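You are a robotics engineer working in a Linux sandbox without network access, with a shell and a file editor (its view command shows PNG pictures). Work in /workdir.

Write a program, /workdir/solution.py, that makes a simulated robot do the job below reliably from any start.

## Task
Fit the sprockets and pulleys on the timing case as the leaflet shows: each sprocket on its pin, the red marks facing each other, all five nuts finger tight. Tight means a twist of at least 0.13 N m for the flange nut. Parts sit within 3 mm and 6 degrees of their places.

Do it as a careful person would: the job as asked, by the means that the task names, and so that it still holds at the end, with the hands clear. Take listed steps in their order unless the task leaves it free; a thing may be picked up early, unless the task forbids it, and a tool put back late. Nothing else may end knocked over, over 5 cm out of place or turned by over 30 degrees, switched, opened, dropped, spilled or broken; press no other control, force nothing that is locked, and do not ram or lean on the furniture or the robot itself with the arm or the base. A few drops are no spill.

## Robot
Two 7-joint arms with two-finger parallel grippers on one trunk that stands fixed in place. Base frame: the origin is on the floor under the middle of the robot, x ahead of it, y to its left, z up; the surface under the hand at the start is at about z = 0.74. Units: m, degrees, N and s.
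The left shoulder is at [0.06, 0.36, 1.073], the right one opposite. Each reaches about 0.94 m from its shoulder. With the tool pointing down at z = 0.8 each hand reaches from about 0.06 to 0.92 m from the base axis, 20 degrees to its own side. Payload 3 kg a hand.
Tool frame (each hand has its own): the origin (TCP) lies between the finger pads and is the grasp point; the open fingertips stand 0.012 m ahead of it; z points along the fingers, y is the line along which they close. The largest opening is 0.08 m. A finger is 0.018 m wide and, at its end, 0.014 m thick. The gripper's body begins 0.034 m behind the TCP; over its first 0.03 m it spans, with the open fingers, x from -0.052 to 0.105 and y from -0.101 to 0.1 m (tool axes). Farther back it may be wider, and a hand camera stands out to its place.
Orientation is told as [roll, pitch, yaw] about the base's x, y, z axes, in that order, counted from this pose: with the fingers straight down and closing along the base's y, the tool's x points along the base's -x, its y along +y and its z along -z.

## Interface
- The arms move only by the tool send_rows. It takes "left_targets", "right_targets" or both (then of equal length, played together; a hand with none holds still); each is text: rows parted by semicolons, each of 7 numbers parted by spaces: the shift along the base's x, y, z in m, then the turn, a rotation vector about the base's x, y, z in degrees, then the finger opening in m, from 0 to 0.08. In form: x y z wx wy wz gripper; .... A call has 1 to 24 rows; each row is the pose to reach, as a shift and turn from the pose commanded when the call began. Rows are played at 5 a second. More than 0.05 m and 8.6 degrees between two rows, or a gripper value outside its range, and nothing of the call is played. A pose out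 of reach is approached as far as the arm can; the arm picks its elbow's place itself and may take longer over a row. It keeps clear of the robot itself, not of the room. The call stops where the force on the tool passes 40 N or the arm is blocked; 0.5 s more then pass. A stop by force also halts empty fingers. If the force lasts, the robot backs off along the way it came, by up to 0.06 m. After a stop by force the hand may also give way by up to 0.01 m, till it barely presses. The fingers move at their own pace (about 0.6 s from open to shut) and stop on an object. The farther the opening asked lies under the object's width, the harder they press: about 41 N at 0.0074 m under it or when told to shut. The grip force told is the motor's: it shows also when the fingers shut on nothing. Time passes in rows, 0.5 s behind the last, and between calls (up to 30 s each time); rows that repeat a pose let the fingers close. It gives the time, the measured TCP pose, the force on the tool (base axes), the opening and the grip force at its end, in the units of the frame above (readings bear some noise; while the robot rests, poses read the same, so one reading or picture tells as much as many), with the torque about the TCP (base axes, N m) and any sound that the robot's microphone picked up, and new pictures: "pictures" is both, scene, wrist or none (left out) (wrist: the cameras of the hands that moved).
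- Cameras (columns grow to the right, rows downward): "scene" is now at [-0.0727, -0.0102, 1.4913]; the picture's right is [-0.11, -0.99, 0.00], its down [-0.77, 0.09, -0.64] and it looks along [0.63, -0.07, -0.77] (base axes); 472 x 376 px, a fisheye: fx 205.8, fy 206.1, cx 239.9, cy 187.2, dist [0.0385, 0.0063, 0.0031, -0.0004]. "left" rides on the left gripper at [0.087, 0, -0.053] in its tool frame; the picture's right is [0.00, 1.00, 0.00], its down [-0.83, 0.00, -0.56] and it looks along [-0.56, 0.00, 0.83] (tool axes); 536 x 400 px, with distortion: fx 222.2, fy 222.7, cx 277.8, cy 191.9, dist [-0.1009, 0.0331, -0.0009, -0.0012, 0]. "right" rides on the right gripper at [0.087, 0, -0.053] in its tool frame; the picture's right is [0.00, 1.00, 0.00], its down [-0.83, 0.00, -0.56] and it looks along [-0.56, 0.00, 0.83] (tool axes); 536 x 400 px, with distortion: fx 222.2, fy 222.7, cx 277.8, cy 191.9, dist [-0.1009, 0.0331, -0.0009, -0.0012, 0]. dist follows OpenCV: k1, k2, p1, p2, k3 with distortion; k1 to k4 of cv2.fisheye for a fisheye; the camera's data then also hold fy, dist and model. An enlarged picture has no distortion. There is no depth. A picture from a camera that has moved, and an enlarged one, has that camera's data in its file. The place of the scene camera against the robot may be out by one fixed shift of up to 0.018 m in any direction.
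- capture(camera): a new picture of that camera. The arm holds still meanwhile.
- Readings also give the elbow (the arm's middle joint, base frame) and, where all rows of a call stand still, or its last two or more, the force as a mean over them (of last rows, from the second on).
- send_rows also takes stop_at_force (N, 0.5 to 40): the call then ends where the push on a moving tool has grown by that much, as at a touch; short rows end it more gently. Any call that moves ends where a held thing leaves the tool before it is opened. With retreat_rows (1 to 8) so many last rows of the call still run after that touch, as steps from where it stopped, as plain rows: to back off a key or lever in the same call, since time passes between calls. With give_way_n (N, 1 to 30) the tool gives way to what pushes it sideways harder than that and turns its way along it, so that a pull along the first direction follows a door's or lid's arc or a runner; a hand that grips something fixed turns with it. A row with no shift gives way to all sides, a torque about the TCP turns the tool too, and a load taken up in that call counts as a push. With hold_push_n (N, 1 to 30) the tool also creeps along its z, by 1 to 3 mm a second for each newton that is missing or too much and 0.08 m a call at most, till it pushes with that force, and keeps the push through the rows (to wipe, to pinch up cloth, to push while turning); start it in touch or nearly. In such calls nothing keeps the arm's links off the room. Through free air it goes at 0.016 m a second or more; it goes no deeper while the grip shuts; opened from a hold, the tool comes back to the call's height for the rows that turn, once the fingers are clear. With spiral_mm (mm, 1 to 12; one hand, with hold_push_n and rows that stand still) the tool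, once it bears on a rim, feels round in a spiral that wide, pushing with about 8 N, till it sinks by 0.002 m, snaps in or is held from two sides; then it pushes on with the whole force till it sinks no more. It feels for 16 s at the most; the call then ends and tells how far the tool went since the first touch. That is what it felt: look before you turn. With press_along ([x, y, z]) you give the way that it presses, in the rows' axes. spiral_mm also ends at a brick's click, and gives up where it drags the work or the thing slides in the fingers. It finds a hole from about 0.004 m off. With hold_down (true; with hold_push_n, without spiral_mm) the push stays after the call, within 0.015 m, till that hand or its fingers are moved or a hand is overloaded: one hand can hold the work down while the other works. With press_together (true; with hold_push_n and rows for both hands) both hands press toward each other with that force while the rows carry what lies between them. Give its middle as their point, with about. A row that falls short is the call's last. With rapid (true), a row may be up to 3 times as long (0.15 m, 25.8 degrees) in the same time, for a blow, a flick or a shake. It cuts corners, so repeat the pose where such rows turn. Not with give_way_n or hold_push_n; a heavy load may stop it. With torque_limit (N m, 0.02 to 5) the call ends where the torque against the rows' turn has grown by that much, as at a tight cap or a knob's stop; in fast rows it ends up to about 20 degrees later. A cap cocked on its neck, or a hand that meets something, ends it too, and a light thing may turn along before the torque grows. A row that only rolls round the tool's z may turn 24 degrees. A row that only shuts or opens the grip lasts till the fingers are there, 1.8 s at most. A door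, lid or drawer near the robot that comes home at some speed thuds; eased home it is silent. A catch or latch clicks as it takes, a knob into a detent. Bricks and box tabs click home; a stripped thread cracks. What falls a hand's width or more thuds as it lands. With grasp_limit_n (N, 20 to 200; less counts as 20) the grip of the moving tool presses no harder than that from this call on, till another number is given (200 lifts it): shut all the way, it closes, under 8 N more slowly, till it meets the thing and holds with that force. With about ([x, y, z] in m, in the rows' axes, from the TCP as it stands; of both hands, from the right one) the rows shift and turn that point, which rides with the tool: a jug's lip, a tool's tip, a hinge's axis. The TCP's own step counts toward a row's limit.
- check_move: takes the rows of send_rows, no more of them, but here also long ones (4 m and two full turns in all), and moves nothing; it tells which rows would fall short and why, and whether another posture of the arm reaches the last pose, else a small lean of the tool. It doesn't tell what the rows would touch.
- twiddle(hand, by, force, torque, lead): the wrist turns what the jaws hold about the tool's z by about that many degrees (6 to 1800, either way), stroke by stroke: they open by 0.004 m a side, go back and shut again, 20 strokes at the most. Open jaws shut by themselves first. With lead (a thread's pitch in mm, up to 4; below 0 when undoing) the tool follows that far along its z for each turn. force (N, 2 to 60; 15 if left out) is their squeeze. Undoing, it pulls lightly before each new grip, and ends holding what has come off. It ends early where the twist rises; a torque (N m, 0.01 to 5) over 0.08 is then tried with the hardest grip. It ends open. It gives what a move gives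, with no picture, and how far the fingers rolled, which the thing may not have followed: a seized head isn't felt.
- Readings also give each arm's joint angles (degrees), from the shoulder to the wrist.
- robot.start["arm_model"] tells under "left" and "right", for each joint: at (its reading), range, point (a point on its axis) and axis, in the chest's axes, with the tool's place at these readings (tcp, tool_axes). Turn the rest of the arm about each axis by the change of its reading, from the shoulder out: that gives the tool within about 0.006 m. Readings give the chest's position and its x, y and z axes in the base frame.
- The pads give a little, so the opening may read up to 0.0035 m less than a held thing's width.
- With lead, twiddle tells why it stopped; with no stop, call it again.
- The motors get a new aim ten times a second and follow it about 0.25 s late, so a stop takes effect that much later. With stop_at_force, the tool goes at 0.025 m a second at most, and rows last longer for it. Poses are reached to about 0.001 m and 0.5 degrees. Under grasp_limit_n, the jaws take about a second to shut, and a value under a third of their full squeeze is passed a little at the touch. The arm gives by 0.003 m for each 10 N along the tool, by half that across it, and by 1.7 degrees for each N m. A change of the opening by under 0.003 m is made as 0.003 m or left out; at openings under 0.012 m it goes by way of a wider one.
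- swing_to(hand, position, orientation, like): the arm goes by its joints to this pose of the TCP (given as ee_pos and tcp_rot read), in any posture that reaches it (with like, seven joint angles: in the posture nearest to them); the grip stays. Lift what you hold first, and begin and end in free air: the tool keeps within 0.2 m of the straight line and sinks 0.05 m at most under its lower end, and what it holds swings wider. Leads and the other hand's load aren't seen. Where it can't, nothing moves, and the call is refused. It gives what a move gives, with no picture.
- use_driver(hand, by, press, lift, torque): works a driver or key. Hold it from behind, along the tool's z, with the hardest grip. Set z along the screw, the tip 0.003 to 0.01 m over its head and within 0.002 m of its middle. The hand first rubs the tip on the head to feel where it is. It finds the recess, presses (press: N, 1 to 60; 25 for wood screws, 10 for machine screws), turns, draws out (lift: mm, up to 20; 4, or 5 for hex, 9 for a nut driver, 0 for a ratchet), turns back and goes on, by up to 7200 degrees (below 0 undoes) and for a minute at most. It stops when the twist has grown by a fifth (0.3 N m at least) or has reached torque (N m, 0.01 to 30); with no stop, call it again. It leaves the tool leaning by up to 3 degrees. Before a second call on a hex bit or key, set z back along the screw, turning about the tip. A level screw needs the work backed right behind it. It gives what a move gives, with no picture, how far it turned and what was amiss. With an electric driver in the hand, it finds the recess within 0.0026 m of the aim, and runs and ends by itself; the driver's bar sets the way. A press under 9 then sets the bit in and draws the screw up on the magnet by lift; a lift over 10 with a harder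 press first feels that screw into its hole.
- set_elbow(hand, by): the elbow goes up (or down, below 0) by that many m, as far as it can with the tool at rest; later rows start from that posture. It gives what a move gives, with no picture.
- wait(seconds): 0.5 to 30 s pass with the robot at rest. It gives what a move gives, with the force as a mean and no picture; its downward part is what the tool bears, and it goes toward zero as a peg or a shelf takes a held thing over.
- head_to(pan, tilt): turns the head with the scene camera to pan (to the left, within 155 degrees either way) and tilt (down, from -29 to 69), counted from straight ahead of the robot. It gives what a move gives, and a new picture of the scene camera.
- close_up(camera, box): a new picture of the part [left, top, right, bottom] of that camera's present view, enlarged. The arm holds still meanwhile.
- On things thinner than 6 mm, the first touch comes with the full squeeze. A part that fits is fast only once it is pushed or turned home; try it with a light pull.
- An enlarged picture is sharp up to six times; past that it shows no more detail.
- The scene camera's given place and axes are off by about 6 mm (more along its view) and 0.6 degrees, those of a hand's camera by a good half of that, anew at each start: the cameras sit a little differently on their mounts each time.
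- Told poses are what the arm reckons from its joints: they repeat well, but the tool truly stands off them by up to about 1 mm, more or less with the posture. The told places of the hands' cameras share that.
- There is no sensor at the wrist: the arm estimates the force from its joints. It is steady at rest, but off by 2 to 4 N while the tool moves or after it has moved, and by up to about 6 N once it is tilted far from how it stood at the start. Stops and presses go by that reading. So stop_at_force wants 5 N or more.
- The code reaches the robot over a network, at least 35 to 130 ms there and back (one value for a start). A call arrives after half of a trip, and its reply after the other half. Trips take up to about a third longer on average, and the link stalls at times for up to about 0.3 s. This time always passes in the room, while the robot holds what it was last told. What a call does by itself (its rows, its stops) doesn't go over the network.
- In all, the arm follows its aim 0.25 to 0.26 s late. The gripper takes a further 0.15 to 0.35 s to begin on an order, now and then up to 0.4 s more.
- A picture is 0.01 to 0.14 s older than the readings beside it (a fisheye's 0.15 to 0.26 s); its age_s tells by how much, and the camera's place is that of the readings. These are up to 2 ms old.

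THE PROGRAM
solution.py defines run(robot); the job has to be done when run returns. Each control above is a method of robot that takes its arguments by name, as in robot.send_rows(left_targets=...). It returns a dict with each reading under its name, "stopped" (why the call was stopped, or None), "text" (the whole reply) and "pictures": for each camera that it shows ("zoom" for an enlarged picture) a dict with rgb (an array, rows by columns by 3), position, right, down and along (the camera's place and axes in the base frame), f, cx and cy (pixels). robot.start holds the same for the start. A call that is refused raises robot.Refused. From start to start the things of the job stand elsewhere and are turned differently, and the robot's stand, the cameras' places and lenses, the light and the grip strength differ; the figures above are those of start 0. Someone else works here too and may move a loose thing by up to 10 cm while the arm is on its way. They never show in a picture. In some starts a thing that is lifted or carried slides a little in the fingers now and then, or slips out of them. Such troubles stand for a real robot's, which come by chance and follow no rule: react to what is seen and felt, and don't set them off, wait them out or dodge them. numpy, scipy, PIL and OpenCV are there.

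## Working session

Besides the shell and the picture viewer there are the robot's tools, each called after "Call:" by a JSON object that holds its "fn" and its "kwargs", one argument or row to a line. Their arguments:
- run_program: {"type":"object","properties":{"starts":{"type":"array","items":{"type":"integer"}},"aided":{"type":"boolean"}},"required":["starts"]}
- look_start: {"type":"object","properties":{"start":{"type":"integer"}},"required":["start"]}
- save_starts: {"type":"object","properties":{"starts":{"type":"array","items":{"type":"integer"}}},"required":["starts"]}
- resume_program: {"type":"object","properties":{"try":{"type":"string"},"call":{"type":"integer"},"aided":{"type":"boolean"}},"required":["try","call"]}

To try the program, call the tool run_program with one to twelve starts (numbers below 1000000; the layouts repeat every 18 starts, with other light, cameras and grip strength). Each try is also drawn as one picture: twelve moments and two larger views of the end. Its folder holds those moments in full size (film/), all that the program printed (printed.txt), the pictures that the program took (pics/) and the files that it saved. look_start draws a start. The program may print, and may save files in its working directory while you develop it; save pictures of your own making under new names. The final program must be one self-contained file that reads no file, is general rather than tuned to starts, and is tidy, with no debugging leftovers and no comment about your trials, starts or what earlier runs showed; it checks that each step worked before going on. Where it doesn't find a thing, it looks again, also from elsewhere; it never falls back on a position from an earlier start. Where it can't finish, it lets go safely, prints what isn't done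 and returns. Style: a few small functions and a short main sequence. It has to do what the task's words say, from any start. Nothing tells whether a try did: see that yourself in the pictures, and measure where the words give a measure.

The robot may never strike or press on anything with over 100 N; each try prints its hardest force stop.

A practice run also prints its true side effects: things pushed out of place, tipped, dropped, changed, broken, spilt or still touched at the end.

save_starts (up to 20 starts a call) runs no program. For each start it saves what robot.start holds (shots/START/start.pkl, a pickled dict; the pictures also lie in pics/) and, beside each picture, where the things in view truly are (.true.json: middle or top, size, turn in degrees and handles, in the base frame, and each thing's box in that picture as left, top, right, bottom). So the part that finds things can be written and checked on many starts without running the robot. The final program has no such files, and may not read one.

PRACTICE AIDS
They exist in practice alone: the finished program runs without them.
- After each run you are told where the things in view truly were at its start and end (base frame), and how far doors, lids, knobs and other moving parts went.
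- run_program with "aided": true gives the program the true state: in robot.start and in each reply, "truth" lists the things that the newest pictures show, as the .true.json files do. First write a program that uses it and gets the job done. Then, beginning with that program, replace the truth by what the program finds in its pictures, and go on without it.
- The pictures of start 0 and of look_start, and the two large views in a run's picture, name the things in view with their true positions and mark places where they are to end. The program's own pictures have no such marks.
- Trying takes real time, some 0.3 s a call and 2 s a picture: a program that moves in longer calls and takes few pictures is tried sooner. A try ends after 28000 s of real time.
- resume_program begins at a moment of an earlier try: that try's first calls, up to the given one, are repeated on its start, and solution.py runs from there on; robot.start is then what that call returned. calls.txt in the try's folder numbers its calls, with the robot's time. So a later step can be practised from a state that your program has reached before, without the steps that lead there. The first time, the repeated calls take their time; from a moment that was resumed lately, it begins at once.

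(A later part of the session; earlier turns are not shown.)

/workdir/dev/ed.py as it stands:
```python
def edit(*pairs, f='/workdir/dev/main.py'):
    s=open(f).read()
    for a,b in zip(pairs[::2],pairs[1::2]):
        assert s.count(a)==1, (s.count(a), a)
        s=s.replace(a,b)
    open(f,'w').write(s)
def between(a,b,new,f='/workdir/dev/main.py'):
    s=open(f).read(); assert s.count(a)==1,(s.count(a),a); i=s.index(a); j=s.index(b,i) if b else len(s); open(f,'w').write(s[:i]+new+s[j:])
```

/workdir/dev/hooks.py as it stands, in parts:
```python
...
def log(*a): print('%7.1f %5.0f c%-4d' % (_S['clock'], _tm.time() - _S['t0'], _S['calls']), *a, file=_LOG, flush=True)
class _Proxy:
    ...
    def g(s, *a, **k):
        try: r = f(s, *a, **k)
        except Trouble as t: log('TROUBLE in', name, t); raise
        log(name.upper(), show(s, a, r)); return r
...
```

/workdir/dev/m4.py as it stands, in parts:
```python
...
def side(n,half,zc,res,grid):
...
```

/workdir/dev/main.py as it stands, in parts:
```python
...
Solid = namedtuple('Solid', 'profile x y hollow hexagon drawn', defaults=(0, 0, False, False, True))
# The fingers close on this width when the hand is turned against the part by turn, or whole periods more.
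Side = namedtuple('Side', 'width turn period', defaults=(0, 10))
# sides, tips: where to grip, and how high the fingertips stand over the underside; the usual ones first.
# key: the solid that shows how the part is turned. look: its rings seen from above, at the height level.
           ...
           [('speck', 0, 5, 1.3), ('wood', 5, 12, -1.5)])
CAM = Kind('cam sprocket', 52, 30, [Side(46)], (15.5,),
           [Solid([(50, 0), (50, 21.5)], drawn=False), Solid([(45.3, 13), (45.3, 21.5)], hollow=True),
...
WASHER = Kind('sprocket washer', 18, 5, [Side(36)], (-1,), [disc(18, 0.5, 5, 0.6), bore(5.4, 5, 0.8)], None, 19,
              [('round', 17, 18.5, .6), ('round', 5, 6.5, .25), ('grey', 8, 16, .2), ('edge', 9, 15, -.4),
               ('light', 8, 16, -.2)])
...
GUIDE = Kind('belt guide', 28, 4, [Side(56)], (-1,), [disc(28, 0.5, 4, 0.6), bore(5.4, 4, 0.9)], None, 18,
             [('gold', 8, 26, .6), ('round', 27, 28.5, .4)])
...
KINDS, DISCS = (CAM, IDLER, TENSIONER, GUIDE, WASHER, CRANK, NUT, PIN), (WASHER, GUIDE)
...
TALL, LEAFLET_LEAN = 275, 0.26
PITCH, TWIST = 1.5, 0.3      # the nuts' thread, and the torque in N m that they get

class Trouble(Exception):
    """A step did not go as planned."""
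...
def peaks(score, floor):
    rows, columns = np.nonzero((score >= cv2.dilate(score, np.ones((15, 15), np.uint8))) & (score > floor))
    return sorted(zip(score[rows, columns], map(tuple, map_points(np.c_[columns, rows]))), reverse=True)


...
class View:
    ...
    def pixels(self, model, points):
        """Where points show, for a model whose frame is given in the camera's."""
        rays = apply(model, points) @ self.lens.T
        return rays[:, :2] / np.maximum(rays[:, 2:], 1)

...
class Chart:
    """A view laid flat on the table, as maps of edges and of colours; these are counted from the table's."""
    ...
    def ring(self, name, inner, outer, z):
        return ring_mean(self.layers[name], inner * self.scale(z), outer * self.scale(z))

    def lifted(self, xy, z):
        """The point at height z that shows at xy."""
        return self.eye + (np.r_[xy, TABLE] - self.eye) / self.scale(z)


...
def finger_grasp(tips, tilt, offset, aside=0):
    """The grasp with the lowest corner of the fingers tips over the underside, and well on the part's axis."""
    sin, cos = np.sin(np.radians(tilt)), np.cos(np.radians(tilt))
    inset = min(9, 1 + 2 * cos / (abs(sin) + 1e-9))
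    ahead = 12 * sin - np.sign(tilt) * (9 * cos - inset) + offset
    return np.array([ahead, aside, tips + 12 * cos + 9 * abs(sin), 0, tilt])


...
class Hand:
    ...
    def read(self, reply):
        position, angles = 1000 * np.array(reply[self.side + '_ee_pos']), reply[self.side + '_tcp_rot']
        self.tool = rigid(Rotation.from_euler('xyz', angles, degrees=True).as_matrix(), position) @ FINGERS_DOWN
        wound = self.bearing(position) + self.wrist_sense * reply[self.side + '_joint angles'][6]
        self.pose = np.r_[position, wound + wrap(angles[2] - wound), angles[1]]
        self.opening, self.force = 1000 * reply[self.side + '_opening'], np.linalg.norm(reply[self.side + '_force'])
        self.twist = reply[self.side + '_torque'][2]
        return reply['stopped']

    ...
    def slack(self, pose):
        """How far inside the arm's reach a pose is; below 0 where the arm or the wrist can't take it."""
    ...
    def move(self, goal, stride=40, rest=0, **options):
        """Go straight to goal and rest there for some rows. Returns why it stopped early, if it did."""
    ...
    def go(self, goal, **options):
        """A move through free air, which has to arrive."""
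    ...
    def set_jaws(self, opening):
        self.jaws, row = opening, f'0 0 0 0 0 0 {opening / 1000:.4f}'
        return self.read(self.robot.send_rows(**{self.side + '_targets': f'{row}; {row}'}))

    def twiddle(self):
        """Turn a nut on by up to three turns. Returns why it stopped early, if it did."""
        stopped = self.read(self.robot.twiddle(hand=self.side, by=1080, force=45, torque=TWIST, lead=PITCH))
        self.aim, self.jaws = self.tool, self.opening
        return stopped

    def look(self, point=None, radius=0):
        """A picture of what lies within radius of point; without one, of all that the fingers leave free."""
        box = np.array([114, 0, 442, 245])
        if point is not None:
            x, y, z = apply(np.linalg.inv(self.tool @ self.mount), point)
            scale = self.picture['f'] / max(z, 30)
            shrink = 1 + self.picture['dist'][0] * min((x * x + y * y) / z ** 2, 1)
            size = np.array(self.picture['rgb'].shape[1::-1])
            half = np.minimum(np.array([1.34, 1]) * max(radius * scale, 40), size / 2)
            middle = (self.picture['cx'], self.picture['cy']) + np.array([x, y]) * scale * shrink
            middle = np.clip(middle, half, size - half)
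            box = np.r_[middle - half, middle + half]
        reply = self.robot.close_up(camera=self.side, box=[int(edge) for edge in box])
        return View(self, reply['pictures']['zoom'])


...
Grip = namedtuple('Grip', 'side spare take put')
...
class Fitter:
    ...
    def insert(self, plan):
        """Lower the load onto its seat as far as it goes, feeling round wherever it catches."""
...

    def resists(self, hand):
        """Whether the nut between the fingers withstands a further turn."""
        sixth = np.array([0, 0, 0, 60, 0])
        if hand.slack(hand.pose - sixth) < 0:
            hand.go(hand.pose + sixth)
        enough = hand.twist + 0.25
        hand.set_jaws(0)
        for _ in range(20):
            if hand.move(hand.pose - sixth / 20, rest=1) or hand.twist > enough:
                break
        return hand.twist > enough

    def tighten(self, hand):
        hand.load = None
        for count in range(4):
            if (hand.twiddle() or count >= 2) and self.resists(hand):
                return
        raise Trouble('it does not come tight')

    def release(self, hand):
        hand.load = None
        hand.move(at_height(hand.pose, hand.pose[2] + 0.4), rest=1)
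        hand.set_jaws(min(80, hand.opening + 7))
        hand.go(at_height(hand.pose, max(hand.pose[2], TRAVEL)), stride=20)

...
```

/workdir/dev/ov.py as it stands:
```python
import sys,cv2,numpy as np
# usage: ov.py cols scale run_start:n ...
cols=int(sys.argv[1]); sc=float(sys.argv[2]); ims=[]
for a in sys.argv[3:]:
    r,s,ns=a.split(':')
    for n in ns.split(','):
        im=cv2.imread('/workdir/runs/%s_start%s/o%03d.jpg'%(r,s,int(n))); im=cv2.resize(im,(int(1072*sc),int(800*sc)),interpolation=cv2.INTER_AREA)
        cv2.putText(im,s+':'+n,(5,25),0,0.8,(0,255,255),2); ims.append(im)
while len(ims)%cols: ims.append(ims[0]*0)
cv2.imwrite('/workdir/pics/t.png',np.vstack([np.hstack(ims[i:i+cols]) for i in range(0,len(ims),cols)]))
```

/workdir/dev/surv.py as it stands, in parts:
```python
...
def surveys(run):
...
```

```bash
cd /workdir; f() { sed 's/^ *//; s/  */ /g; s/ tall \[.*//; s/{.hand.*lead.: 1.5}//' | cut -c1-${1:-220}; }; grep -A7 "twid.*twist at" runs/026_start23/log.txt | f 150 | grep -v "^--" | head -34; echo; awk '/twid/{p=1} /ATTEMPT/{p=0} p' runs/026_start8/log.txt | grep "twid\|truth\|RESISTS" | f 130 | sed 's/\] \[.*T \(-*[0-9]\)/] T \1/' | head -60; grep -h "grasp_force\|grip" runs/026_start8/printed.txt | head -3
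```

```text
781.2 974 c354 twid r 1 [667.3 64.4 820.1] [-0.3, 0.5, 71.4] F [0.9, 2.0, -0.1] T 0.23 g26.5  STOP the twist at the wrist rose to the torque asked for
781.2 974 c354 truth flange nut [667. 63. 809.] 40.0 tilt 0
782.6 977 c355 send r 2 [667.3 64.4 820.1] [-0.3, 0.5, 71.3] F [-0.7, 1.5, 0.8] T 0.13 g16.4 
783.6 980 c356 send r 2 [667.3 64.4 820.1] [-0.2, 0.5, 69.0] F [1.9, 1.6, 0.3] T 0.47 g16.4 
784.6 982 c357 send r 2 [667.3 64.4 820.1] [-0.1, 0.4, 66.9] F [0.8, 1.3, -0.7] T 0.66 g16.4 
784.6 982 c357 RESISTS True
785.6 984 c358 send r 2 [667.3 64.4 820.1] [-0.2, 0.4, 67.0] F [2.8, 1.1, -0.7] T 0.27 g16.4 
786.8 986 c359 send r 2 [667.3 64.4 820.1] [-0.1, 0.4, 67.0] F [1.5, 1.3, -0.8] T 0.2 g23.4 
1016.8 1289 c397 twid l 1 [553.2 63.9 821. ] [0.0, -1.1, -49.3] F [-0.8, 0.0, -1.9] T 0.1 g26.5  STOP the twist at the wrist rose to the torque asked 
1016.8 1289 c397 truth flange nut [553. 63. 809.] -140.0 tilt 0
1018.2 1291 c398 send l 2 [553.2 63.9 821. ] [0.0, -1.1, -49.3] F [-1.5, 0.0, -1.6] T 0.06 g16.4 
1019.3 1293 c399 send l 2 [553.2 63.9 821. ] [0.0, -1.1, -51.7] F [-0.8, 0.6, -1.4] T 0.36 g16.4 
1019.3 1293 c399 RESISTS True
1020.3 1295 c400 send l 2 [553.2 63.9 821. ] [0.0, -1.1, -51.7] F [-1.0, 0.8, -1.3] T 0.16 g16.4 
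1021.5 1297 c401 send l 2 [553.2 63.9 821. ] [0.0, -1.1, -51.6] F [-0.2, 0.7, -2.0] T 0.08 g23.4 
1022.7 1298 c402 send l 3 [552.7 63.6 865.2] [0.0, -1.1, -51.6] F [-1.4, -0.8, -0.1] T 0.02 g23.4 
1209.8 1492 c420 twid r 1 [ 610.3 -161.7 814.1] [0.3, 0.6, 62.7] F [2.0, 1.1, -0.1] T 0.02 g26.5  STOP the twist at the wrist rose to the torque asked
1209.8 1492 c420 truth flange nut [ 610. -162. 804.] 152.0 tilt 0
1211.2 1494 c421 send r 2 [ 610.3 -161.7 814.1] [0.3, 0.6, 62.6] F [1.4, 0.4, 1.4] T 0.0 g16.4 
1212.2 1496 c422 send r 2 [ 610.4 -161.5 814.1] [0.2, 0.6, 60.2] F [2.4, 0.7, 0.5] T 0.38 g16.4 
1212.2 1496 c422 RESISTS True
1213.2 1498 c423 send r 2 [ 610.4 -161.5 814.1] [0.1, 0.6, 60.2] F [2.3, 0.6, 0.5] T 0.0 g16.4 
1214.6 1500 c424 send r 2 [ 610.4 -161.5 814.1] [0.2, 0.6, 60.2] F [1.8, 0.6, 0.6] T 0.03 g23.4 
1215.8 1501 c425 send r 3 [ 610.6 -161.8 864.5] [0.2, 0.6, 60.2] F [3.3, 0.9, 0.3] T 0.06 g23.4 
1400.3 1675 c442 twid r 1 [544. -54. 810.2] [0.0, -0.1, 86.6] F [1.3, -0.6, -0.1] T 0.1 g26.5  STOP the twist at the wrist rose to the torque asked fo
1400.3 1675 c442 truth flange nut [544. -54. 801.] 120.0 tilt 0
1401.7 1676 c443 send r 2 [544. -53.9 810.2] [0.0, -0.1, 86.9] F [1.4, -0.6, -0.1] T 0.29 g16.8 
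1402.7 1678 c444 send r 2 [544. -53.8 810.2] [0.0, -0.1, 85.2] F [1.4, -0.5, 0.2] T 0.64 g16.8 
1402.7 1678 c444 RESISTS True
1403.7 1679 c445 send r 2 [544. -53.8 810.2] [-0.1, -0.1, 85.4] F [1.0, -0.3, 0.1] T 0.25 g16.8 
1404.9 1680 c446 send r 2 [544. -53.8 810.2] [-0.1, -0.1, 85.4] F [1.1, -0.2, 0.2] T 0.08 g23.8 
1406.1 1681 c447 send r 3 [544.2 -54.3 864.8] [-0.1, -0.1, 85.4] F [0.9, 2.2, 0.4] T 0.16 g23.8 
1592.4 1873 c464 twid r 1 [676. -67. 810.6] [-0.2, 0.6, 67.4] F [1.8, -0.3, 0.7] T 0.09 g26.9  STOP the twist at the wrist rose to the torque asked fo
1592.4 1873 c464 truth flange nut [676. -67. 801.] -16.0 tilt 0

640.5 827 c330 twid r 1 [666.9 63. 823.6] T -0.15 g26.4  ['fingers rolled: 1030.0', 'strokes
640.5 827 c330 truth flange nut [667. 63. 814.] -61.0 tilt 0
702.0 891 c331 twid r 1 [667.3 62.1 820.6] T -0.15 g26.4  ['fingers rolled: 900.0', 'strokes
702.0 891 c331 truth flange nut [667. 63. 810.] 119.0 tilt 0
767.7 995 c332 twid r 1 [668.1 62.9 820.1] T -0.01 g26.8  ['fingers rolled: 408.0', 'strokes
767.7 995 c332 truth flange nut [667. 63. 809.] -129.0 tilt 0
775.9 1014 c340 RESISTS True
871.3 1136 c360 twid r 1 [552.8 62.4 823.8] T -0.18 g26.4  ['fingers rolled: 1030.0', 'strok
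871.3 1136 c360 truth flange nut [553. 63. 814.] -61.0 tilt 0
932.6 1222 c361 twid r 1 [552.9 63. 821.1] T 0.08 g26.4  ['fingers rolled: 900.0', 'stroke
932.6 1222 c361 truth flange nut [553. 63. 810.] 119.0 tilt 0
966.6 1280 c362 twid r 1 [553.2 63.1 819.5] T 0.0 g26.6  STOP the twist at the wrist rose to 
966.6 1280 c362 truth flange nut [553. 63. 809.] -127.0 tilt 0
988.1 1319 c383 RESISTS False
999.8 1336 c384 twid r 1 [553.9 63. 819.6] T -0.02 g27.6  STOP the twist at the wrist rose to 
1021.5 1374 c405 RESISTS False
1106.5 1477 c415 twid r 1 [553.4 63.9 822.1] T -0.08 g27.0  ['fingers rolled: 831.0', 'str
1168.8 1560 c416 twid r 1 [553.1 63. 823.7] T -0.07 g27.2  ['fingers rolled: 711.0', 'str
1233.3 1636 c417 twid r 1 [553. 62.9 824.6] T -0.08 g26.4  ['fingers rolled: 711.0', 'str
1238.0 1642 c420 RESISTS True
1332.4 1730 c438 twid r 1 [ 610.1 -162. 818. ] T -0.05 g26.4  ['fingers rolled: 1040.0', '
1332.4 1730 c438 truth flange nut [ 610. -162. 809.] -31.0 tilt 0
1393.7 1796 c439 twid r 1 [ 610. -162.5 814.7] T -0.09 g26.4  ['fingers rolled: 900.0', 'str
1393.7 1796 c439 truth flange nut [ 610. -162. 805.] 148.0 tilt 0
1428.3 1837 c440 twid r 1 [ 610. -162.2 814.2] T -0.13 g26.6  STOP the twist at the wrist ros
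1428.3 1837 c440 truth flange nut [ 610. -162. 804.] -88.0 tilt 0
1435.7 1851 c447 RESISTS True
1528.9 1960 c465 twid r 1 [544. -53.9 814.9] T -0.06 g26.4  ['fingers rolled: 1040.0', 'str
1528.9 1960 c465 truth flange nut [544. -54. 805.] 39.0 tilt 0
1590.0 2030 c466 twid r 1 [544. -54.3 810.4] T -0.02 g26.4  ['fingers rolled: 900.0', 'stro
1590.0 2030 c466 truth flange nut [544. -54. 802.] -142.0 tilt 0
1652.0 2097 c467 twid r 1 [543.5 -53.6 810.6] T -0.1 g27.4  ['fingers rolled: 519.0', 'stroke
1652.0 2097 c467 truth flange nut [544. -54. 801.] -2.0 tilt 0
1672.3 2124 c487 RESISTS True
1932.3 2437 c574 twid r 1 [675.9 -67. 814.5] T -0.17 g26.4  ['fingers rolled: 1030.0', 's
1932.3 2437 c574 truth flange nut [676. -67. 805.] 109.0 tilt 0
1993.3 2516 c575 twid r 1 [675.8 -67.3 811.1] T -0.03 g26.4  ['fingers rolled: 900.0', 'stro
1993.3 2516 c575 truth flange nut [676. -67. 802.] -71.0 tilt 0
2055.2 2591 c576 twid r 1 [676.1 -67.3 809.1] T -0.14 g26.6  ['fingers rolled: 529.0', 'stro
2055.2 2591 c576 truth flange nut [676. -67. 801.] 60.0 tilt 0
2057.4 2594 c578 RESISTS True
```

```bash
cd /workdir; ls runs/026_start8 | grep -v "^[ov][0-9]"; cat > dev/tw2.py <<'EOF'
import re,sys,glob,numpy as np
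END={21:[(553,213,-58),(676,83,-60),(667,213,-57),(610,-12,-78)],23:[(667,63,38),(544,-54,120),(676,-67,-16),(610,-162,151),(553,63,-140)],
8:[(553,63,-134),(676,-67,60),(610,-162,-89),(667,63,-130),(544,-54,-2)],9:[(676,33,-61),(544,46,121),(610,-62,99),(667,163,-10)],
13:[(726,33,58),(717,163,-145),(603,163,63),(594,46,70),(660,-62,-76)],14:[(660,-62,103),(603,163,-10),(726,33,120),(717,163,-8),(594,46,10)],
15:[(717,63,-120),(726,-67,-71),(594,-54,0),(603,63,110),(660,-162,152)],16:[(717,163,170),(726,33,61),(660,-62,-81),(603,163,-71),(594,46,70)],17:[(553,113,60),(667,113,168),(676,-17,179),(544,-4,71),(610,-112,-90)]}
for s in END:
    last=None; first=None; row=[]; inn=False
    for l in open('/workdir/runs/026_start%d/log.txt'%s):
        m=re.search(r'truth flange nut \[\s*(\S+)\s+(\S+)\s+(\S+)\s*\] (\S+)',l)
        if m: last=[float(v) for v in m.groups()]
        if ' twid ' in l and not inn: inn=True; first=last
        if 'RESISTS' in l and inn and first is not None:
            e=[y for x,yy,y in END[s] if abs(x-first[0])<5 and abs(yy-first[1])<5]
            row.append('%4d/%4s'%((first[3]-last[3]+180)%360-180, '%d'%((first[3]-e[0]+180)%360-180) if e else '-')); first=None
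        if 'ATTEMPT flange' in l: inn=False
    print(s,*row,sep='  ')
EOF
python3 dev/tw2.py
```

```text
calls.txt
film
film.png
log.txt
pics
printed.txt
solution.py
21    17/  17    18/  19    17/  18  -129/   -     0/   0
23    20/  22    20/  20    18/  19     0/   0     3/   3
8    19/  20    17/  24    17/  18     0/   0     0/   0
9    20/  20    18/   -    20/  21  -129/  -1     0/   0
13    31/  35    16/  17    16/  16     0/   0     1/   1
14    15/  18   113/  20    16/  17     0/   0     0/   0
15    21/  21    20/  20    17/  18     0/   0     0/   0
16    19/  20    20/  21    17/  21     0/   0     0/   0
17    19/  21    20/  20    20/  20     0/   0     0/   0
```

```bash
cd /workdir; f() { sed 's/^ *//; s/  */ /g; s/ tall \[.*//; s/{.hand.*lead.: 1.5}//' | cut -c1-${1:-220}; }; for s in 23 13 17; do echo == $s; grep -B9 "TROUBLE in attempt the fingers met" runs/026_start$s/log.txt | grep -v "TROUBLE in reach\|LOCATE\|TROUBLE in attempt"| f 170; done
```

```text
== 23
296.0 382 c163 seen v038 crank 0 [ 545.86 -199.17 738.43 217.97 0. ] d [3.85 0.87 0. ] share 0.67 {'0@735': 0.67}
296.0 382 c163 CHOOSE crank sprocket->crank lie 0 [ 545.86 -199.17 738.43 217.97 0. ] right (52, 9) take [ 0. 0. 24. -200. 0.] put [ 0. 24. 0.] goal [ 611.33 -160.79 767.
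297.8 383 c164 send r 1 [ 546.2 -199.5 865.7] [-0.1, -0.1, 18.2] F [-0.1, 1.0, 0.2] T 0.16 g60.5 
299.6 384 c165 send r 6 [ 546.5 -199.2 781.9] [-0.1, -0.1, 18.2] F [1.1, -0.7, 0.5] T 0.18 g60.5 
299.6 384 c165 truth crank sprocket [ 503. -160. 753.] -133.0 tilt 0
301.0 386 c166 send r 4 [ 546.4 -199.2 781.9] [-0.1, -0.1, 18.2] F [1.1, -0.8, 0.4] T 0.2 g60.5 
302.4 386 c167 send r 4 [ 545.6 -199.6 781.9] [-0.1, -0.1, 18.2] F [1.4, -0.8, 0.8] T 0.23 g60.5 
303.5 388 c168 send r 6 [ 545.8 -199.5 779.5] [0.0, -0.1, 18.2] F [0.1, -0.6, 2.7] T 0.2 g60.5 {'stop_at_force': 10} STOP stopped in row 2 (right hand): touch 
--
423.4 543 c232 CHOOSE belt guide->crank lie 0 [ 710.02 -420.71 752.43 0.06 0. ] right (56, 5) take [ 0. 0. 11. 0. 0.] put [ 0. 16. 0.] goal [ 611.33 -160.79 793.79 20.42 
425.1 544 c233 send r 1 [ 710.4 -420.4 865.3] [0.2, -0.1, -0.2] F [1.3, -0.4, 1.5] T 0.09 g61.6 
426.9 545 c234 send r 6 [ 710.7 -420.8 773.1] [0.2, -0.1, -0.2] F [1.0, 0.4, 0.9] T 0.08 g61.6 
428.3 546 c235 send r 4 [ 710.7 -420.8 773.1] [0.2, -0.1, -0.2] F [0.9, 0.4, 0.9] T 0.08 g61.6 
429.7 547 c236 send r 4 [ 709.7 -421.1 774. ] [0.2, -0.1, -0.2] F [1.6, 0.2, 0.0] T 0.06 g61.6 
431.3 549 c237 send r 5 [ 710.4 -421.2 767.7] [0.0, -0.1, -0.3] F [-0.6, -0.6, 8.5] T 0.02 g61.6 {'stop_at_force': 10} 
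431.3 549 c237 truth belt guide [ 707. -422. 756.] -118.0 tilt 0
431.3 549 c237 truth guide rest [ 707. -422. 747.] -118.0 tilt 0
--
460.9 588 c259 FIND_PARTS idler(673,-281) tensi(684,-195) belt (709,-421) flang(807,-235) flang(453,-121) flang(417,-370) flang(807,-331) flang(617,-503)
470.5 595 c260 send l 4 [ 348.9 539.6 1089.5] [-0.5, 0.0, -0.1] F [-0.7, -0.7, -1.0] T 0.05 g41.0 
473.9 598 c261 send r 14 [ 707.9 -420.7 864.1] [0.1, -0.1, 49.8] F [0.0, 1.5, -0.1] T 0.3 g68.6 
473.9 600 c262 seen v062 belt 0 [ 709.97 -420.39 752.43 -0.03 0. ] d [1.36 0.31 0. ] share 0.69 {'0@750': 0.69, '0@735': 0.27}
473.9 600 c262 CHOOSE belt guide->crank lie 0 [ 709.97 -420.39 752.43 -0.03 0. ] right (56, 5) take [ 0. 0. 11. -50. 0.] put [ 0. 16. 0.] goal [ 611.33 -160.79 793.79 70.
477.8 603 c263 send r 14 [ 710.4 -420.3 864.7] [0.0, 0.0, -50.3] F [0.3, 0.6, 1.1] T 0.05 g60.8 
479.8 604 c264 send r 6 [ 710.2 -420.2 773. ] [0.0, 0.0, -50.1] F [0.4, -0.5, -0.7] T 0.09 g60.8 
481.0 606 c265 send r 4 [ 710.6 -420.2 771.4] [-0.1, 0.0, -50.1] F [-0.2, 1.2, 0.1] T 0.02 g60.8 {'stop_at_force': 10} STOP stopped in row 3 (right hand): touch 
== 13
187.8 265 c102 send l 11 [428.6 238.3 864.7] [-0.2, 0.1, -19.8] F [1.5, -0.7, 0.5] T -0.11 g52.6 
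187.8 267 c103 seen v029 cam s 0 [428.97 238. 740.46 196.11 0. ] d [0.29 0.14 0. ] share 0.87 {'0@740': 0.87}
187.8 267 c103 CHOOSE cam sprocket->near cam lie 0 [428.97 238. 740.46 196.11 0. ] left (46, 9) take [ 0. 0. 27.5 -360. 0. ] put [ 0. 27.5 0. ] goal [603.13 162.72 767.69
192.9 271 c104 send l 20 [428.9 238.1 865. ] [0.1, 0.3, -164.2] F [1.2, 0.5, 0.6] T 0.11 g55.8 
194.4 272 c105 send l 5 [428.9 238.6 786.8] [0.0, 0.3, -164.0] F [-1.0, -0.6, -0.9] T 0.0 g55.8 
195.8 273 c106 send l 4 [428.9 237.4 787.8] [0.0, 0.3, -164.0] F [-0.7, -0.3, -1.3] T 0.02 g55.8 
197.2 274 c107 send l 4 [428.9 237.4 787.7] [0.0, 0.3, -164.0] F [-0.8, -0.2, -1.2] T 0.01 g55.8 
198.7 276 c108 send l 6 [429.5 237.7 773.9] [0.1, 0.3, -164.0] F [-0.4, -0.1, 2.6] T 0.07 g55.8 {'stop_at_force': 10} STOP stopped in row 5 (left hand): touch 
== 17
377.6 489 c216 send l 3 [ 349.6 540.2 1089.6] [0.1, -0.2, -0.2] F [-0.7, 1.0, -1.1] T 0.16 g41.4 
381.4 493 c217 send r 16 [ 644.5 -224.8 864.5] [-0.1, 0.0, -19.9] F [-0.5, 0.2, 0.2] T -0.21 g5.9 
381.4 494 c218 seen v054 belt 0 [ 654.53 -215.7 738.76 -1.45 0. ] d [9.76 9.56 0. ] share 0.81 {'0@750': 0.28, '0@735': 0.81}
381.4 494 c218 CHOOSE belt guide->crank lie 0 [ 654.53 -215.7 738.76 -1.45 0. ] right (56, 5) take [ 0. 0. 11. 90. 0.] put [ 0. 16. 0.] goal [ 609.15 -111.08 793.84 -60.1
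385.4 498 c219 send r 15 [ 654.5 -215.2 864.9] [-0.1, 0.1, 88.8] F [0.7, 0.7, -0.2] T -0.14 g61.4 
387.1 499 c220 send r 6 [ 654.4 -215.3 759.6] [-0.1, 0.1, 88.5] F [0.9, 0.6, -0.2] T -0.21 g61.4 
387.1 499 c220 truth belt guide [ 595. -227. 742.] -92.0 tilt 0
388.3 501 c221 send r 4 [ 654.7 -215.1 755.9] [0.0, 0.1, 88.6] F [-0.7, 1.6, -0.9] T -0.21 g61.4 {'stop_at_force': 10} STOP stopped in row 3 (right hand): touch 
```

```bash
cd /workdir; f() { sed 's/^ *//; s/  */ /g; s/ tall \[.*//; s/{.hand.*lead.: 1.5}//' | cut -c1-${1:-220}; }; awk '/c23[0-2] |c28[5-9] |c29[0-9] /' runs/026_start23/log.txt | f 170 | head -34; grep "align.*place" runs/026_start23/log.txt | f 250; python3 dev/ov.py 2 0.6 026:23:52,62
```

```text
419.0 538 c230 seen v052 crank 0 [ 611.71 -160.2 767.06 -87.71 0. ] d [-0.61 0.02 0.63] share 0.75 {'0@765': 0.75, '0@770': 0.65, '0@775': 0.57, '0@780': 0.2, '0@785': 0.
419.0 538 c230 LOCATE True
419.0 538 c230 IS_HOME True [-0.61 0.02 0.63 1.74 0. ]
423.4 541 c231 send r 10 [ 709.2 -422.1 865.3] [0.2, -0.1, 0.3] F [1.3, -0.6, 1.3] T 0.14 g58.9 
423.4 542 c232 seen v053 belt 0 [ 710.02 -420.71 752.43 0.06 0. ] d [0.84 1.62 0. ] share 0.71 {'0@750': 0.71, '0@735': 0.29}
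423.4 542 c232 LOCATE True
423.4 543 c232 CHOOSE belt guide->crank lie 0 [ 710.02 -420.71 752.43 0.06 0. ] right (56, 5) take [ 0. 0. 11. 0. 0.] put [ 0. 16. 0.] goal [ 611.33 -160.79 793.79 20.42 
510.1 638 c285 send l 8 [ 419.6 444.5 1089.5] [-0.4, 0.0, -0.2] F [2.6, -0.1, -1.6] T -0.05 g41.0 
510.1 647 c286 FIND_PARTS idler(677,-282) tensi(685,-197) belt (709,-422) flang(454,-120) flang(808,-332) flang(808,-235) flang(418,-369) flang(621,-500)
519.2 654 c287 send l 3 [ 348.9 539.5 1089.9] [-0.5, 0.1, -0.3] F [-0.4, -0.5, -2.9] T 0.08 g41.0 
522.6 656 c288 send r 14 [ 708.4 -422.4 865. ] [0.3, 0.0, 50.2] F [0.6, 1.1, 0.3] T -0.02 g67.9 
522.6 658 c289 seen v071 belt 0 [ 709.96 -420.74 752.43 0.02 0. ] d [1.12 1.39 0. ] share 0.67 {'0@750': 0.67, '0@735': 0.26}
522.6 658 c289 LOCATE True
522.6 658 c289 CHOOSE belt guide->crank lie 0 [ 709.96 -420.74 752.43 0.02 0. ] right (56, 5) take [ 0. 0. 11. 50. 0.] put [ 0. 16. 0.] goal [ 611.33 -160.79 793.79 -29.5
524.4 660 c290 send r 1 [ 710. -420.8 864.5] [0.3, 0.0, 50.2] F [0.7, 0.2, 0.5] T -0.03 g60.8 
526.2 661 c291 send r 6 [ 710.3 -421.1 773.2] [0.3, 0.0, 50.2] F [0.2, 0.3, 0.7] T 0.1 g60.8 
527.6 662 c292 send r 4 [ 709.8 -421. 763.1] [0.3, 0.0, 50.2] F [0.6, 1.9, 0.4] T 0.19 g60.8 {'stop_at_force': 10} 
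529.5 665 c293 send r 2 [ 709.8 -421. 763.2] [0.3, 0.0, 50.2] F [0.4, 1.9, 0.5] T 0.19 g53.8 
531.3 668 c294 send r 6 [ 710. -420.4 864.9] [0.3, 0.0, 50.1] F [1.7, 1.7, -0.4] T 0.13 g53.8 
531.3 668 c294 truth belt guide [ 708. -423. 858.] -118.0 tilt 0
533.7 672 c295 send r 9 [ 612.5 -159.7 864.7] [0.2, 0.1, 20.5] F [1.2, 0.3, -0.2] T 0.16 g53.8 
533.7 672 c295 truth belt guide [ 610. -162. 858.] -148.0 tilt 0
533.7 673 c296 align v072 in_hand 2 [-0.66 -0.13 10.07 50. 1.18] d [-0.66 -0.13 -0.6 0. 1.18] share 0.61
533.7 673 c296 align v072 in_hand 2 [-2.18 0.07 14.2 50. -0.02] d [-2.18 0.07 -0.47 0. -0.02] share 0.20
533.7 673 c296 align v072 in_hand 2 [-0.14 0.01 18.65 50. 0.04] d [-0.14 0.01 -0.01 0. 0.04] share 0.15
535.6 676 c297 send r 5 [ 611.5 -160.5 819.9] [0.2, 0.1, 20.5] F [1.9, -0.9, -0.1] T 0.22 g53.8 
535.6 676 c297 truth belt guide [ 609. -162. 813.] -148.0 tilt 0
537.3 678 c298 send r 5 [ 611.9 -160.3 802.8] [0.3, 0.1, 20.5] F [-0.2, 0.8, 4.9] T 0.21 g53.8 {'stop_at_force': 14} 
537.3 678 c298 truth belt guide [ 610. -162. 796.] -147.0 tilt 0
538.2 680 c299 send r 2 [ 612. -160.4 802.8] [0.3, 0.1, 20.5] F [1.6, 0.6, 0.4] T 0.2 g53.8 
51.6 65 c33 align v008 place 12 [610.15 64.77 738.43 0.55 0. 3.07 0.38 -4.41 0.16 0.12 0.03] d [-0.36 0.77 -1.57 -0.45 0. ] share 0.83
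76.0 96 c46 align v014 place 12 [609.22 63.64 741.15 0.29 0. -1.64 1.35 -2.07 0.06 0.14 -0. ] d [-1.29 -0.36 1.15 -0.71 0. ] share 0.83
```

View /workdir/pics/t.png

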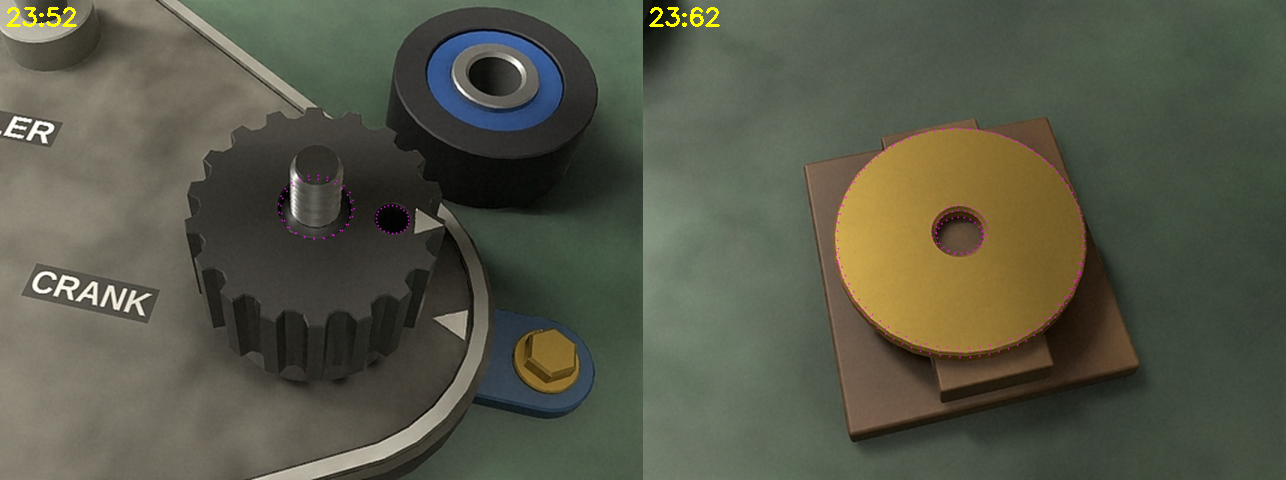

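```bash
cd /workdir; grep -n "GUIDE" dev/main_v1.py dev/main_v2.py dev/main_v3.py | cut -c1-220 | grep -v "SEATS\|on_stud\|KINDS\|= Kind"; for d in runs/02[036]_start*; do grep -A7 "CHOOSE belt guide\|CHOOSE sprocket washer" $d/log.txt | grep "CHOOSE\|stop_at_force" | sed 's/^ *//; s/  */ /g' | awk -v d=$d '/CHOOSE/{match($0,/\[[^]]*\]/); split(substr($0,RSTART+1,RLENGTH-2),a," "); z=a[3]; n=$5; next} {match($0,/\[[^]]*\]/); split(substr($0,RSTART+1,RLENGTH-2),b," "); match($0,/F \[[^]]*\]/); split(substr($0,RSTART+3,RLENGTH-4),c," "); printf "%s %.1f F%.0f%s | ", substr(n,1,1), b[3]-z-11, c[3], (index($0,"STOP")?"S":"")} END{print d}'; done
```

```text
dev/main_v1.py:738:    spares = (5,) if kind is GUIDE else (9, 4)
dev/main_v2.py:770:    for side, spare, tips, stance in product(kind.sides, (5,) if kind is GUIDE else (9, 4), all_tips, stances):
dev/main_v3.py:800:    for side, spare, tips, stance in product(kind.sides, (5,) if kind is GUIDE else (9, 4), all_tips, stances):
s -0.0 F2 | s 0.7 F4S | b 1.2 F4 | runs/020_start1
s 0.4 F2 | s 0.7 F3 | b 0.1 F4 | runs/020_start10
s -0.2 F-2 | s 0.0 F0 | b 1.4 F4 | runs/020_start11
s 0.2 F2 | s 0.3 F1 | b 2.1 F3 | runs/020_start12
s -0.3 F-1 | s 0.6 F-0 | b 1.3 F4 | runs/020_start2
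s 0.2 F1 | s 0.5 F-0 | b 0.4 F0 | runs/020_start6
s 0.1 F2 | s 0.2 F3 | b 1.4 F3 | runs/023_start12
s 0.3 F2 | s -0.0 F2 | b 3.3 F1 | b 2.0 F5 | runs/023_start18
s 0.1 F-0 | s 0.3 F2 | runs/023_start21
s -0.1 F1 | s 0.1 F1 | b 1.4 F3 | runs/023_start22
runs/023_start23
s 0.5 F2 | s 0.2 F3 | b 2.0 F4 | runs/023_start25
s -0.4 F0 | s 1.8 F4 | b 1.8 F4 | runs/026_start13
s 0.4 F1 | s 0.1 F1 | b 1.7 F3 | runs/026_start14
s -0.2 F1 | s 0.4 F3 | b 2.4 F1 | b 1.3 F5 | runs/026_start15
s 0.2 F-1 | s 0.4 F-2 | b 1.3 F4 | runs/026_start16
s -0.2 F0 | s 0.8 F-1 | b 2.0 F4 | b 6.1 F-1S | b 2.2 F4 | runs/026_start17
s -0.1 F-2 | s 0.0 F1 | b 1.9 F4 | runs/026_start21
s -0.5 F2 | s 0.4 F1 | b 4.3 F8 | b 8.0 F0S | b -0.3 F0 | runs/026_start23
s -0.1 F0 | s 0.9 F1 | s 0.8 F2 | b 2.1 F2S | runs/026_start8
s 0.4 F-1 | s 0.4 F0 | b 1.9 F2 | runs/026_start9
```

```bash
cd /workdir/dev; cat > /tmp/e.py <<'EOF'
import sys; sys.path.insert(0,'/workdir/dev')
from ed import *
between('''    def resists(self, hand):''','''    def release(self, hand):''','''    def resists(self, hand):
        """Whether the nut stays put when the shut jaws turn on, so that its flats force them apart."""
        step, narrowest = np.array([0, 0, 0, -5, 0]), np.inf
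        if hand.slack(hand.pose + 16 * step) < 0:
            hand.go(hand.pose - 16 * step)
        hand.set_jaws(0)
        for _ in range(16):
            hand.move(hand.pose + step, rest=1)
            narrowest = min(narrowest, hand.opening)
            if 15 < narrowest < min(17.6, hand.opening - 0.9):
                return True
        return False

    def tighten(self, hand):
        hand.load = None
        for _ in range(5):
            hand.twiddle()
            if self.resists(hand):
                return
        raise Trouble('it does not come tight')

''')
between('''    def twiddle(self):''','''    def look(self''','''    def twiddle(self):
        """Turn a nut on by two turns, or until it is tight."""
        self.read(self.robot.twiddle(hand=self.side, by=720, force=45, torque=TWIST, lead=PITCH))
        self.aim, self.jaws = self.tool, self.opening

''')
edit('''        self.twist = reply[self.side + '_torque'][2]
''','',
'''PITCH, TWIST = 1.5, 0.3 ''','''PITCH, TWIST = 1.5, 0.25''',
'''# The fingers close on this width when the hand is turned against the part by turn, or whole periods more.
Side = namedtuple('Side', 'width turn period', defaults=(0, 10))''',
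'''# The fingers close on this width when the hand is turned against the part by turn, or whole periods more.
# Where there is room, they come down opened by spare more than that.
Side = namedtuple('Side', 'width turn period spare', defaults=(0, 10, 9))''',
'''52, 30, [Side(46)]''','''52, 30, [Side(46, spare=6)]''',
'''    for side, spare, tips, stance in product(kind.sides, (5,) if kind is GUIDE else (9, 4), all_tips, stances):
        fall = (5 if stance[0] >= -30 else 10) * (kind in DISCS)
        grips.append(Grip(side, spare, finger_grasp(tips, *stance), finger_grasp(tips + fall, *stance[:2])))
''','''    for side, tips, stance in product(kind.sides, all_tips, stances):
        fall = (5 if stance[0] >= -30 else 10) * (kind in DISCS)
        take, put = finger_grasp(tips, *stance), finger_grasp(tips + fall, *stance[:2])
        grips += [Grip(side, spare, take, put) for spare in (side.spare, 4)]
''')
EOF
python3 /tmp/e.py; grep -n "PITCH, TWIST" main.py; cat surv.py redo.py; grep -n "FIND_PARTS" ../runs/025_start31/log.txt | cut -c1-60; ls ../runs/025_start31/v*.pkl | wc -l
```

```text
105:PITCH, TWIST = 1.5, 0.25     # the nuts' thread, and the torque in N m that they get
import sys,glob,pickle,re; from main import *
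import main
np.set_printoptions(precision=0,suppress=True,linewidth=220)
class H: pass
def load(f,hands):
    d=pickle.load(open(f,'rb')); h=hands.setdefault(d['side'],H()); h.side=d['side']; h.told_mount=d['told']; h.mount=d['mount']; h.case=d['case']
    v=View(h,d['picture']); v.pose=d['pose']; v.n=int(f[-7:-4]); return v
def surveys(run):
    hands={}; V=[load(f,hands) for f in sorted(glob.glob('/workdir/runs/%s/v*.pkl'%run))]
    O=[v for v in V if v.pose[2]>1080]
    for i in range(0,len(O)-7,8):
        G=O[i:i+8]
        for own in (G[:4],G[4:]):
            maps=[v.from_above() for v in own]
            own[0].hand.table_tint=np.median(np.vstack([tint(image)[seen & (abs(MAP_Y) < 500)] for image, seen in maps]), 0)
        B=Bench(); B.case=np.mean([h.case for h in hands.values()],0)
        yield B,G
if __name__=='__main__':
    reg=main.regions; out=[]
    def regions(mask,least):
        r=reg(mask,min(least,3000))
        if least==16000: out.append([(int(cv2.contourArea(p)),int(np.ptp(p[:,1])),int(p[:,0].min())) for p in r])
        return [p for p in r if cv2.contourArea(p)>least]
    main.regions=regions
    for run in sys.argv[1:]:
        for B,G in surveys(run):
            B.map_furniture([Chart(v) for v in G]); print(run,G[0].n,G[0].pose[:2],out[-1],len(B.tall),flush=True)
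# helpers to re-run alignments offline
import sys,pickle; from main import *
np.set_printoptions(precision=2,suppress=True,linewidth=220)
class H: pass
def view(d,n):
    p=pickle.load(open('%s/v%03d.pkl'%(d,n),'rb')); h=H(); h.side=p['side']; h.pose=p['pose']; h.told_mount=p['told']; h.mount=p['mount']; h.case=p['case']; h.opening=p['opening']; h.table_tint=None
    return View(h,p['picture'])
def overlay(w,solids,model,f=2):
    im=cv2.resize(w.image.astype('u1'),None,fx=f,fy=f,interpolation=cv2.INTER_CUBIC)
    for u in w.trace(solids,model)[1]: cv2.circle(im,(int(u[0]*f+f/2),int(u[1]*f+f/2)),1,(255,0,255),-1)
    return im[::-1,::-1].copy()
28:   71.3   106 c45   FIND_PARTS cam s(427,238) cam s(807,4
70:  147.7   192 c86   FIND_PARTS cam s(428,237) cam s(806,4
167:  282.4   335 c160  FIND_PARTS cam s(428,237) cam s(805,
277:  458.5   536 c244  FIND_PARTS cam s(427,238) cam s(792,
389:  612.7   697 c328  FIND_PARTS idler(697,-405) tensi(436
456:  720.2   843 c380  FIND_PARTS idler(698,-405) tensi(436
479:  793.2   941 c407  FIND_PARTS idler(696,-406) tensi(436
117
```

```bash
cd /workdir/dev; cat > /tmp/a.py <<'EOF'
import sys; sys.path.insert(0,'/workdir/dev')
from surv import *
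S=list(surveys('025_start31')); B,G=S[4]
print([g.n for g in G])
ims=[]
for v in G:
    at=v.pixels(np.linalg.inv(v.camera),[(712,175,790)])[0].astype(int)
    if 40<at[0]<496 and 40<at[1]<360:
        im=cv2.getRectSubPix(v.image,(200,200),tuple(map(float,at)))[::-1,::-1]; ims.append(cv2.resize(im,None,fx=2,fy=2,interpolation=cv2.INTER_CUBIC))
cv2.imwrite('/workdir/pics/t.png',np.hstack(ims)[...,::-1].clip(0,255).astype('u1'))
for B,G in S[4:6]:
  for v in G:
    c=Chart(v); z=795
    score=sum(w*c.ring(n,i,o,z) for n,i,o,w in WASHER.look)
    print(v.n,[(round(float(a),2),c.lifted(xy,z)[:2].round().tolist()) for a,xy in peaks(score,0.2) if min(np.hypot(*(c.lifted(xy,z)[:2]-q)) for q in ((717,162),(603,162)))<55])
EOF
python3 /tmp/a.py
```

```text
[86, 87, 88, 89, 90, 91, 92, 93]
86 [(0.4, [715.0, 189.0]), (0.3, [701.0, 160.0]), (0.25, [729.0, 160.0]), (0.25, [601.0, 158.0]), (0.21, [717.0, 157.0])]
87 [(0.55, [712.0, 192.0]), (0.24, [722.0, 160.0]), (0.22, [741.0, 173.0])]
88 []
89 [(0.53, [709.0, 192.0])]
90 [(0.25, [599.0, 167.0]), (0.23, [619.0, 164.0]), (0.23, [722.0, 161.0])]
91 []
92 []
93 []
98 [(0.21, [607.0, 157.0]), (0.21, [604.0, 181.0])]
99 [(0.84, [724.0, 164.0]), (0.32, [709.0, 188.0]), (0.27, [721.0, 188.0]), (0.25, [695.0, 181.0]), (0.2, [681.0, 178.0])]
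100 [(0.69, [722.0, 154.0]), (0.67, [709.0, 190.0]), (0.25, [704.0, 168.0]), (0.24, [629.0, 152.0]), (0.22, [606.0, 163.0]), (0.22, [626.0, 190.0]), (0.22, [597.0, 160.0]), (0.22, [734.0, 181.0]), (0.22, [618.0, 160.0])]
101 [(0.23, [599.0, 156.0]), (0.22, [606.0, 165.0]), (0.22, [611.0, 188.0])]
102 [(0.26, [586.0, 144.0]), (0.24, [600.0, 166.0]), (0.22, [583.0, 133.0])]
103 []
104 []
105 []
```

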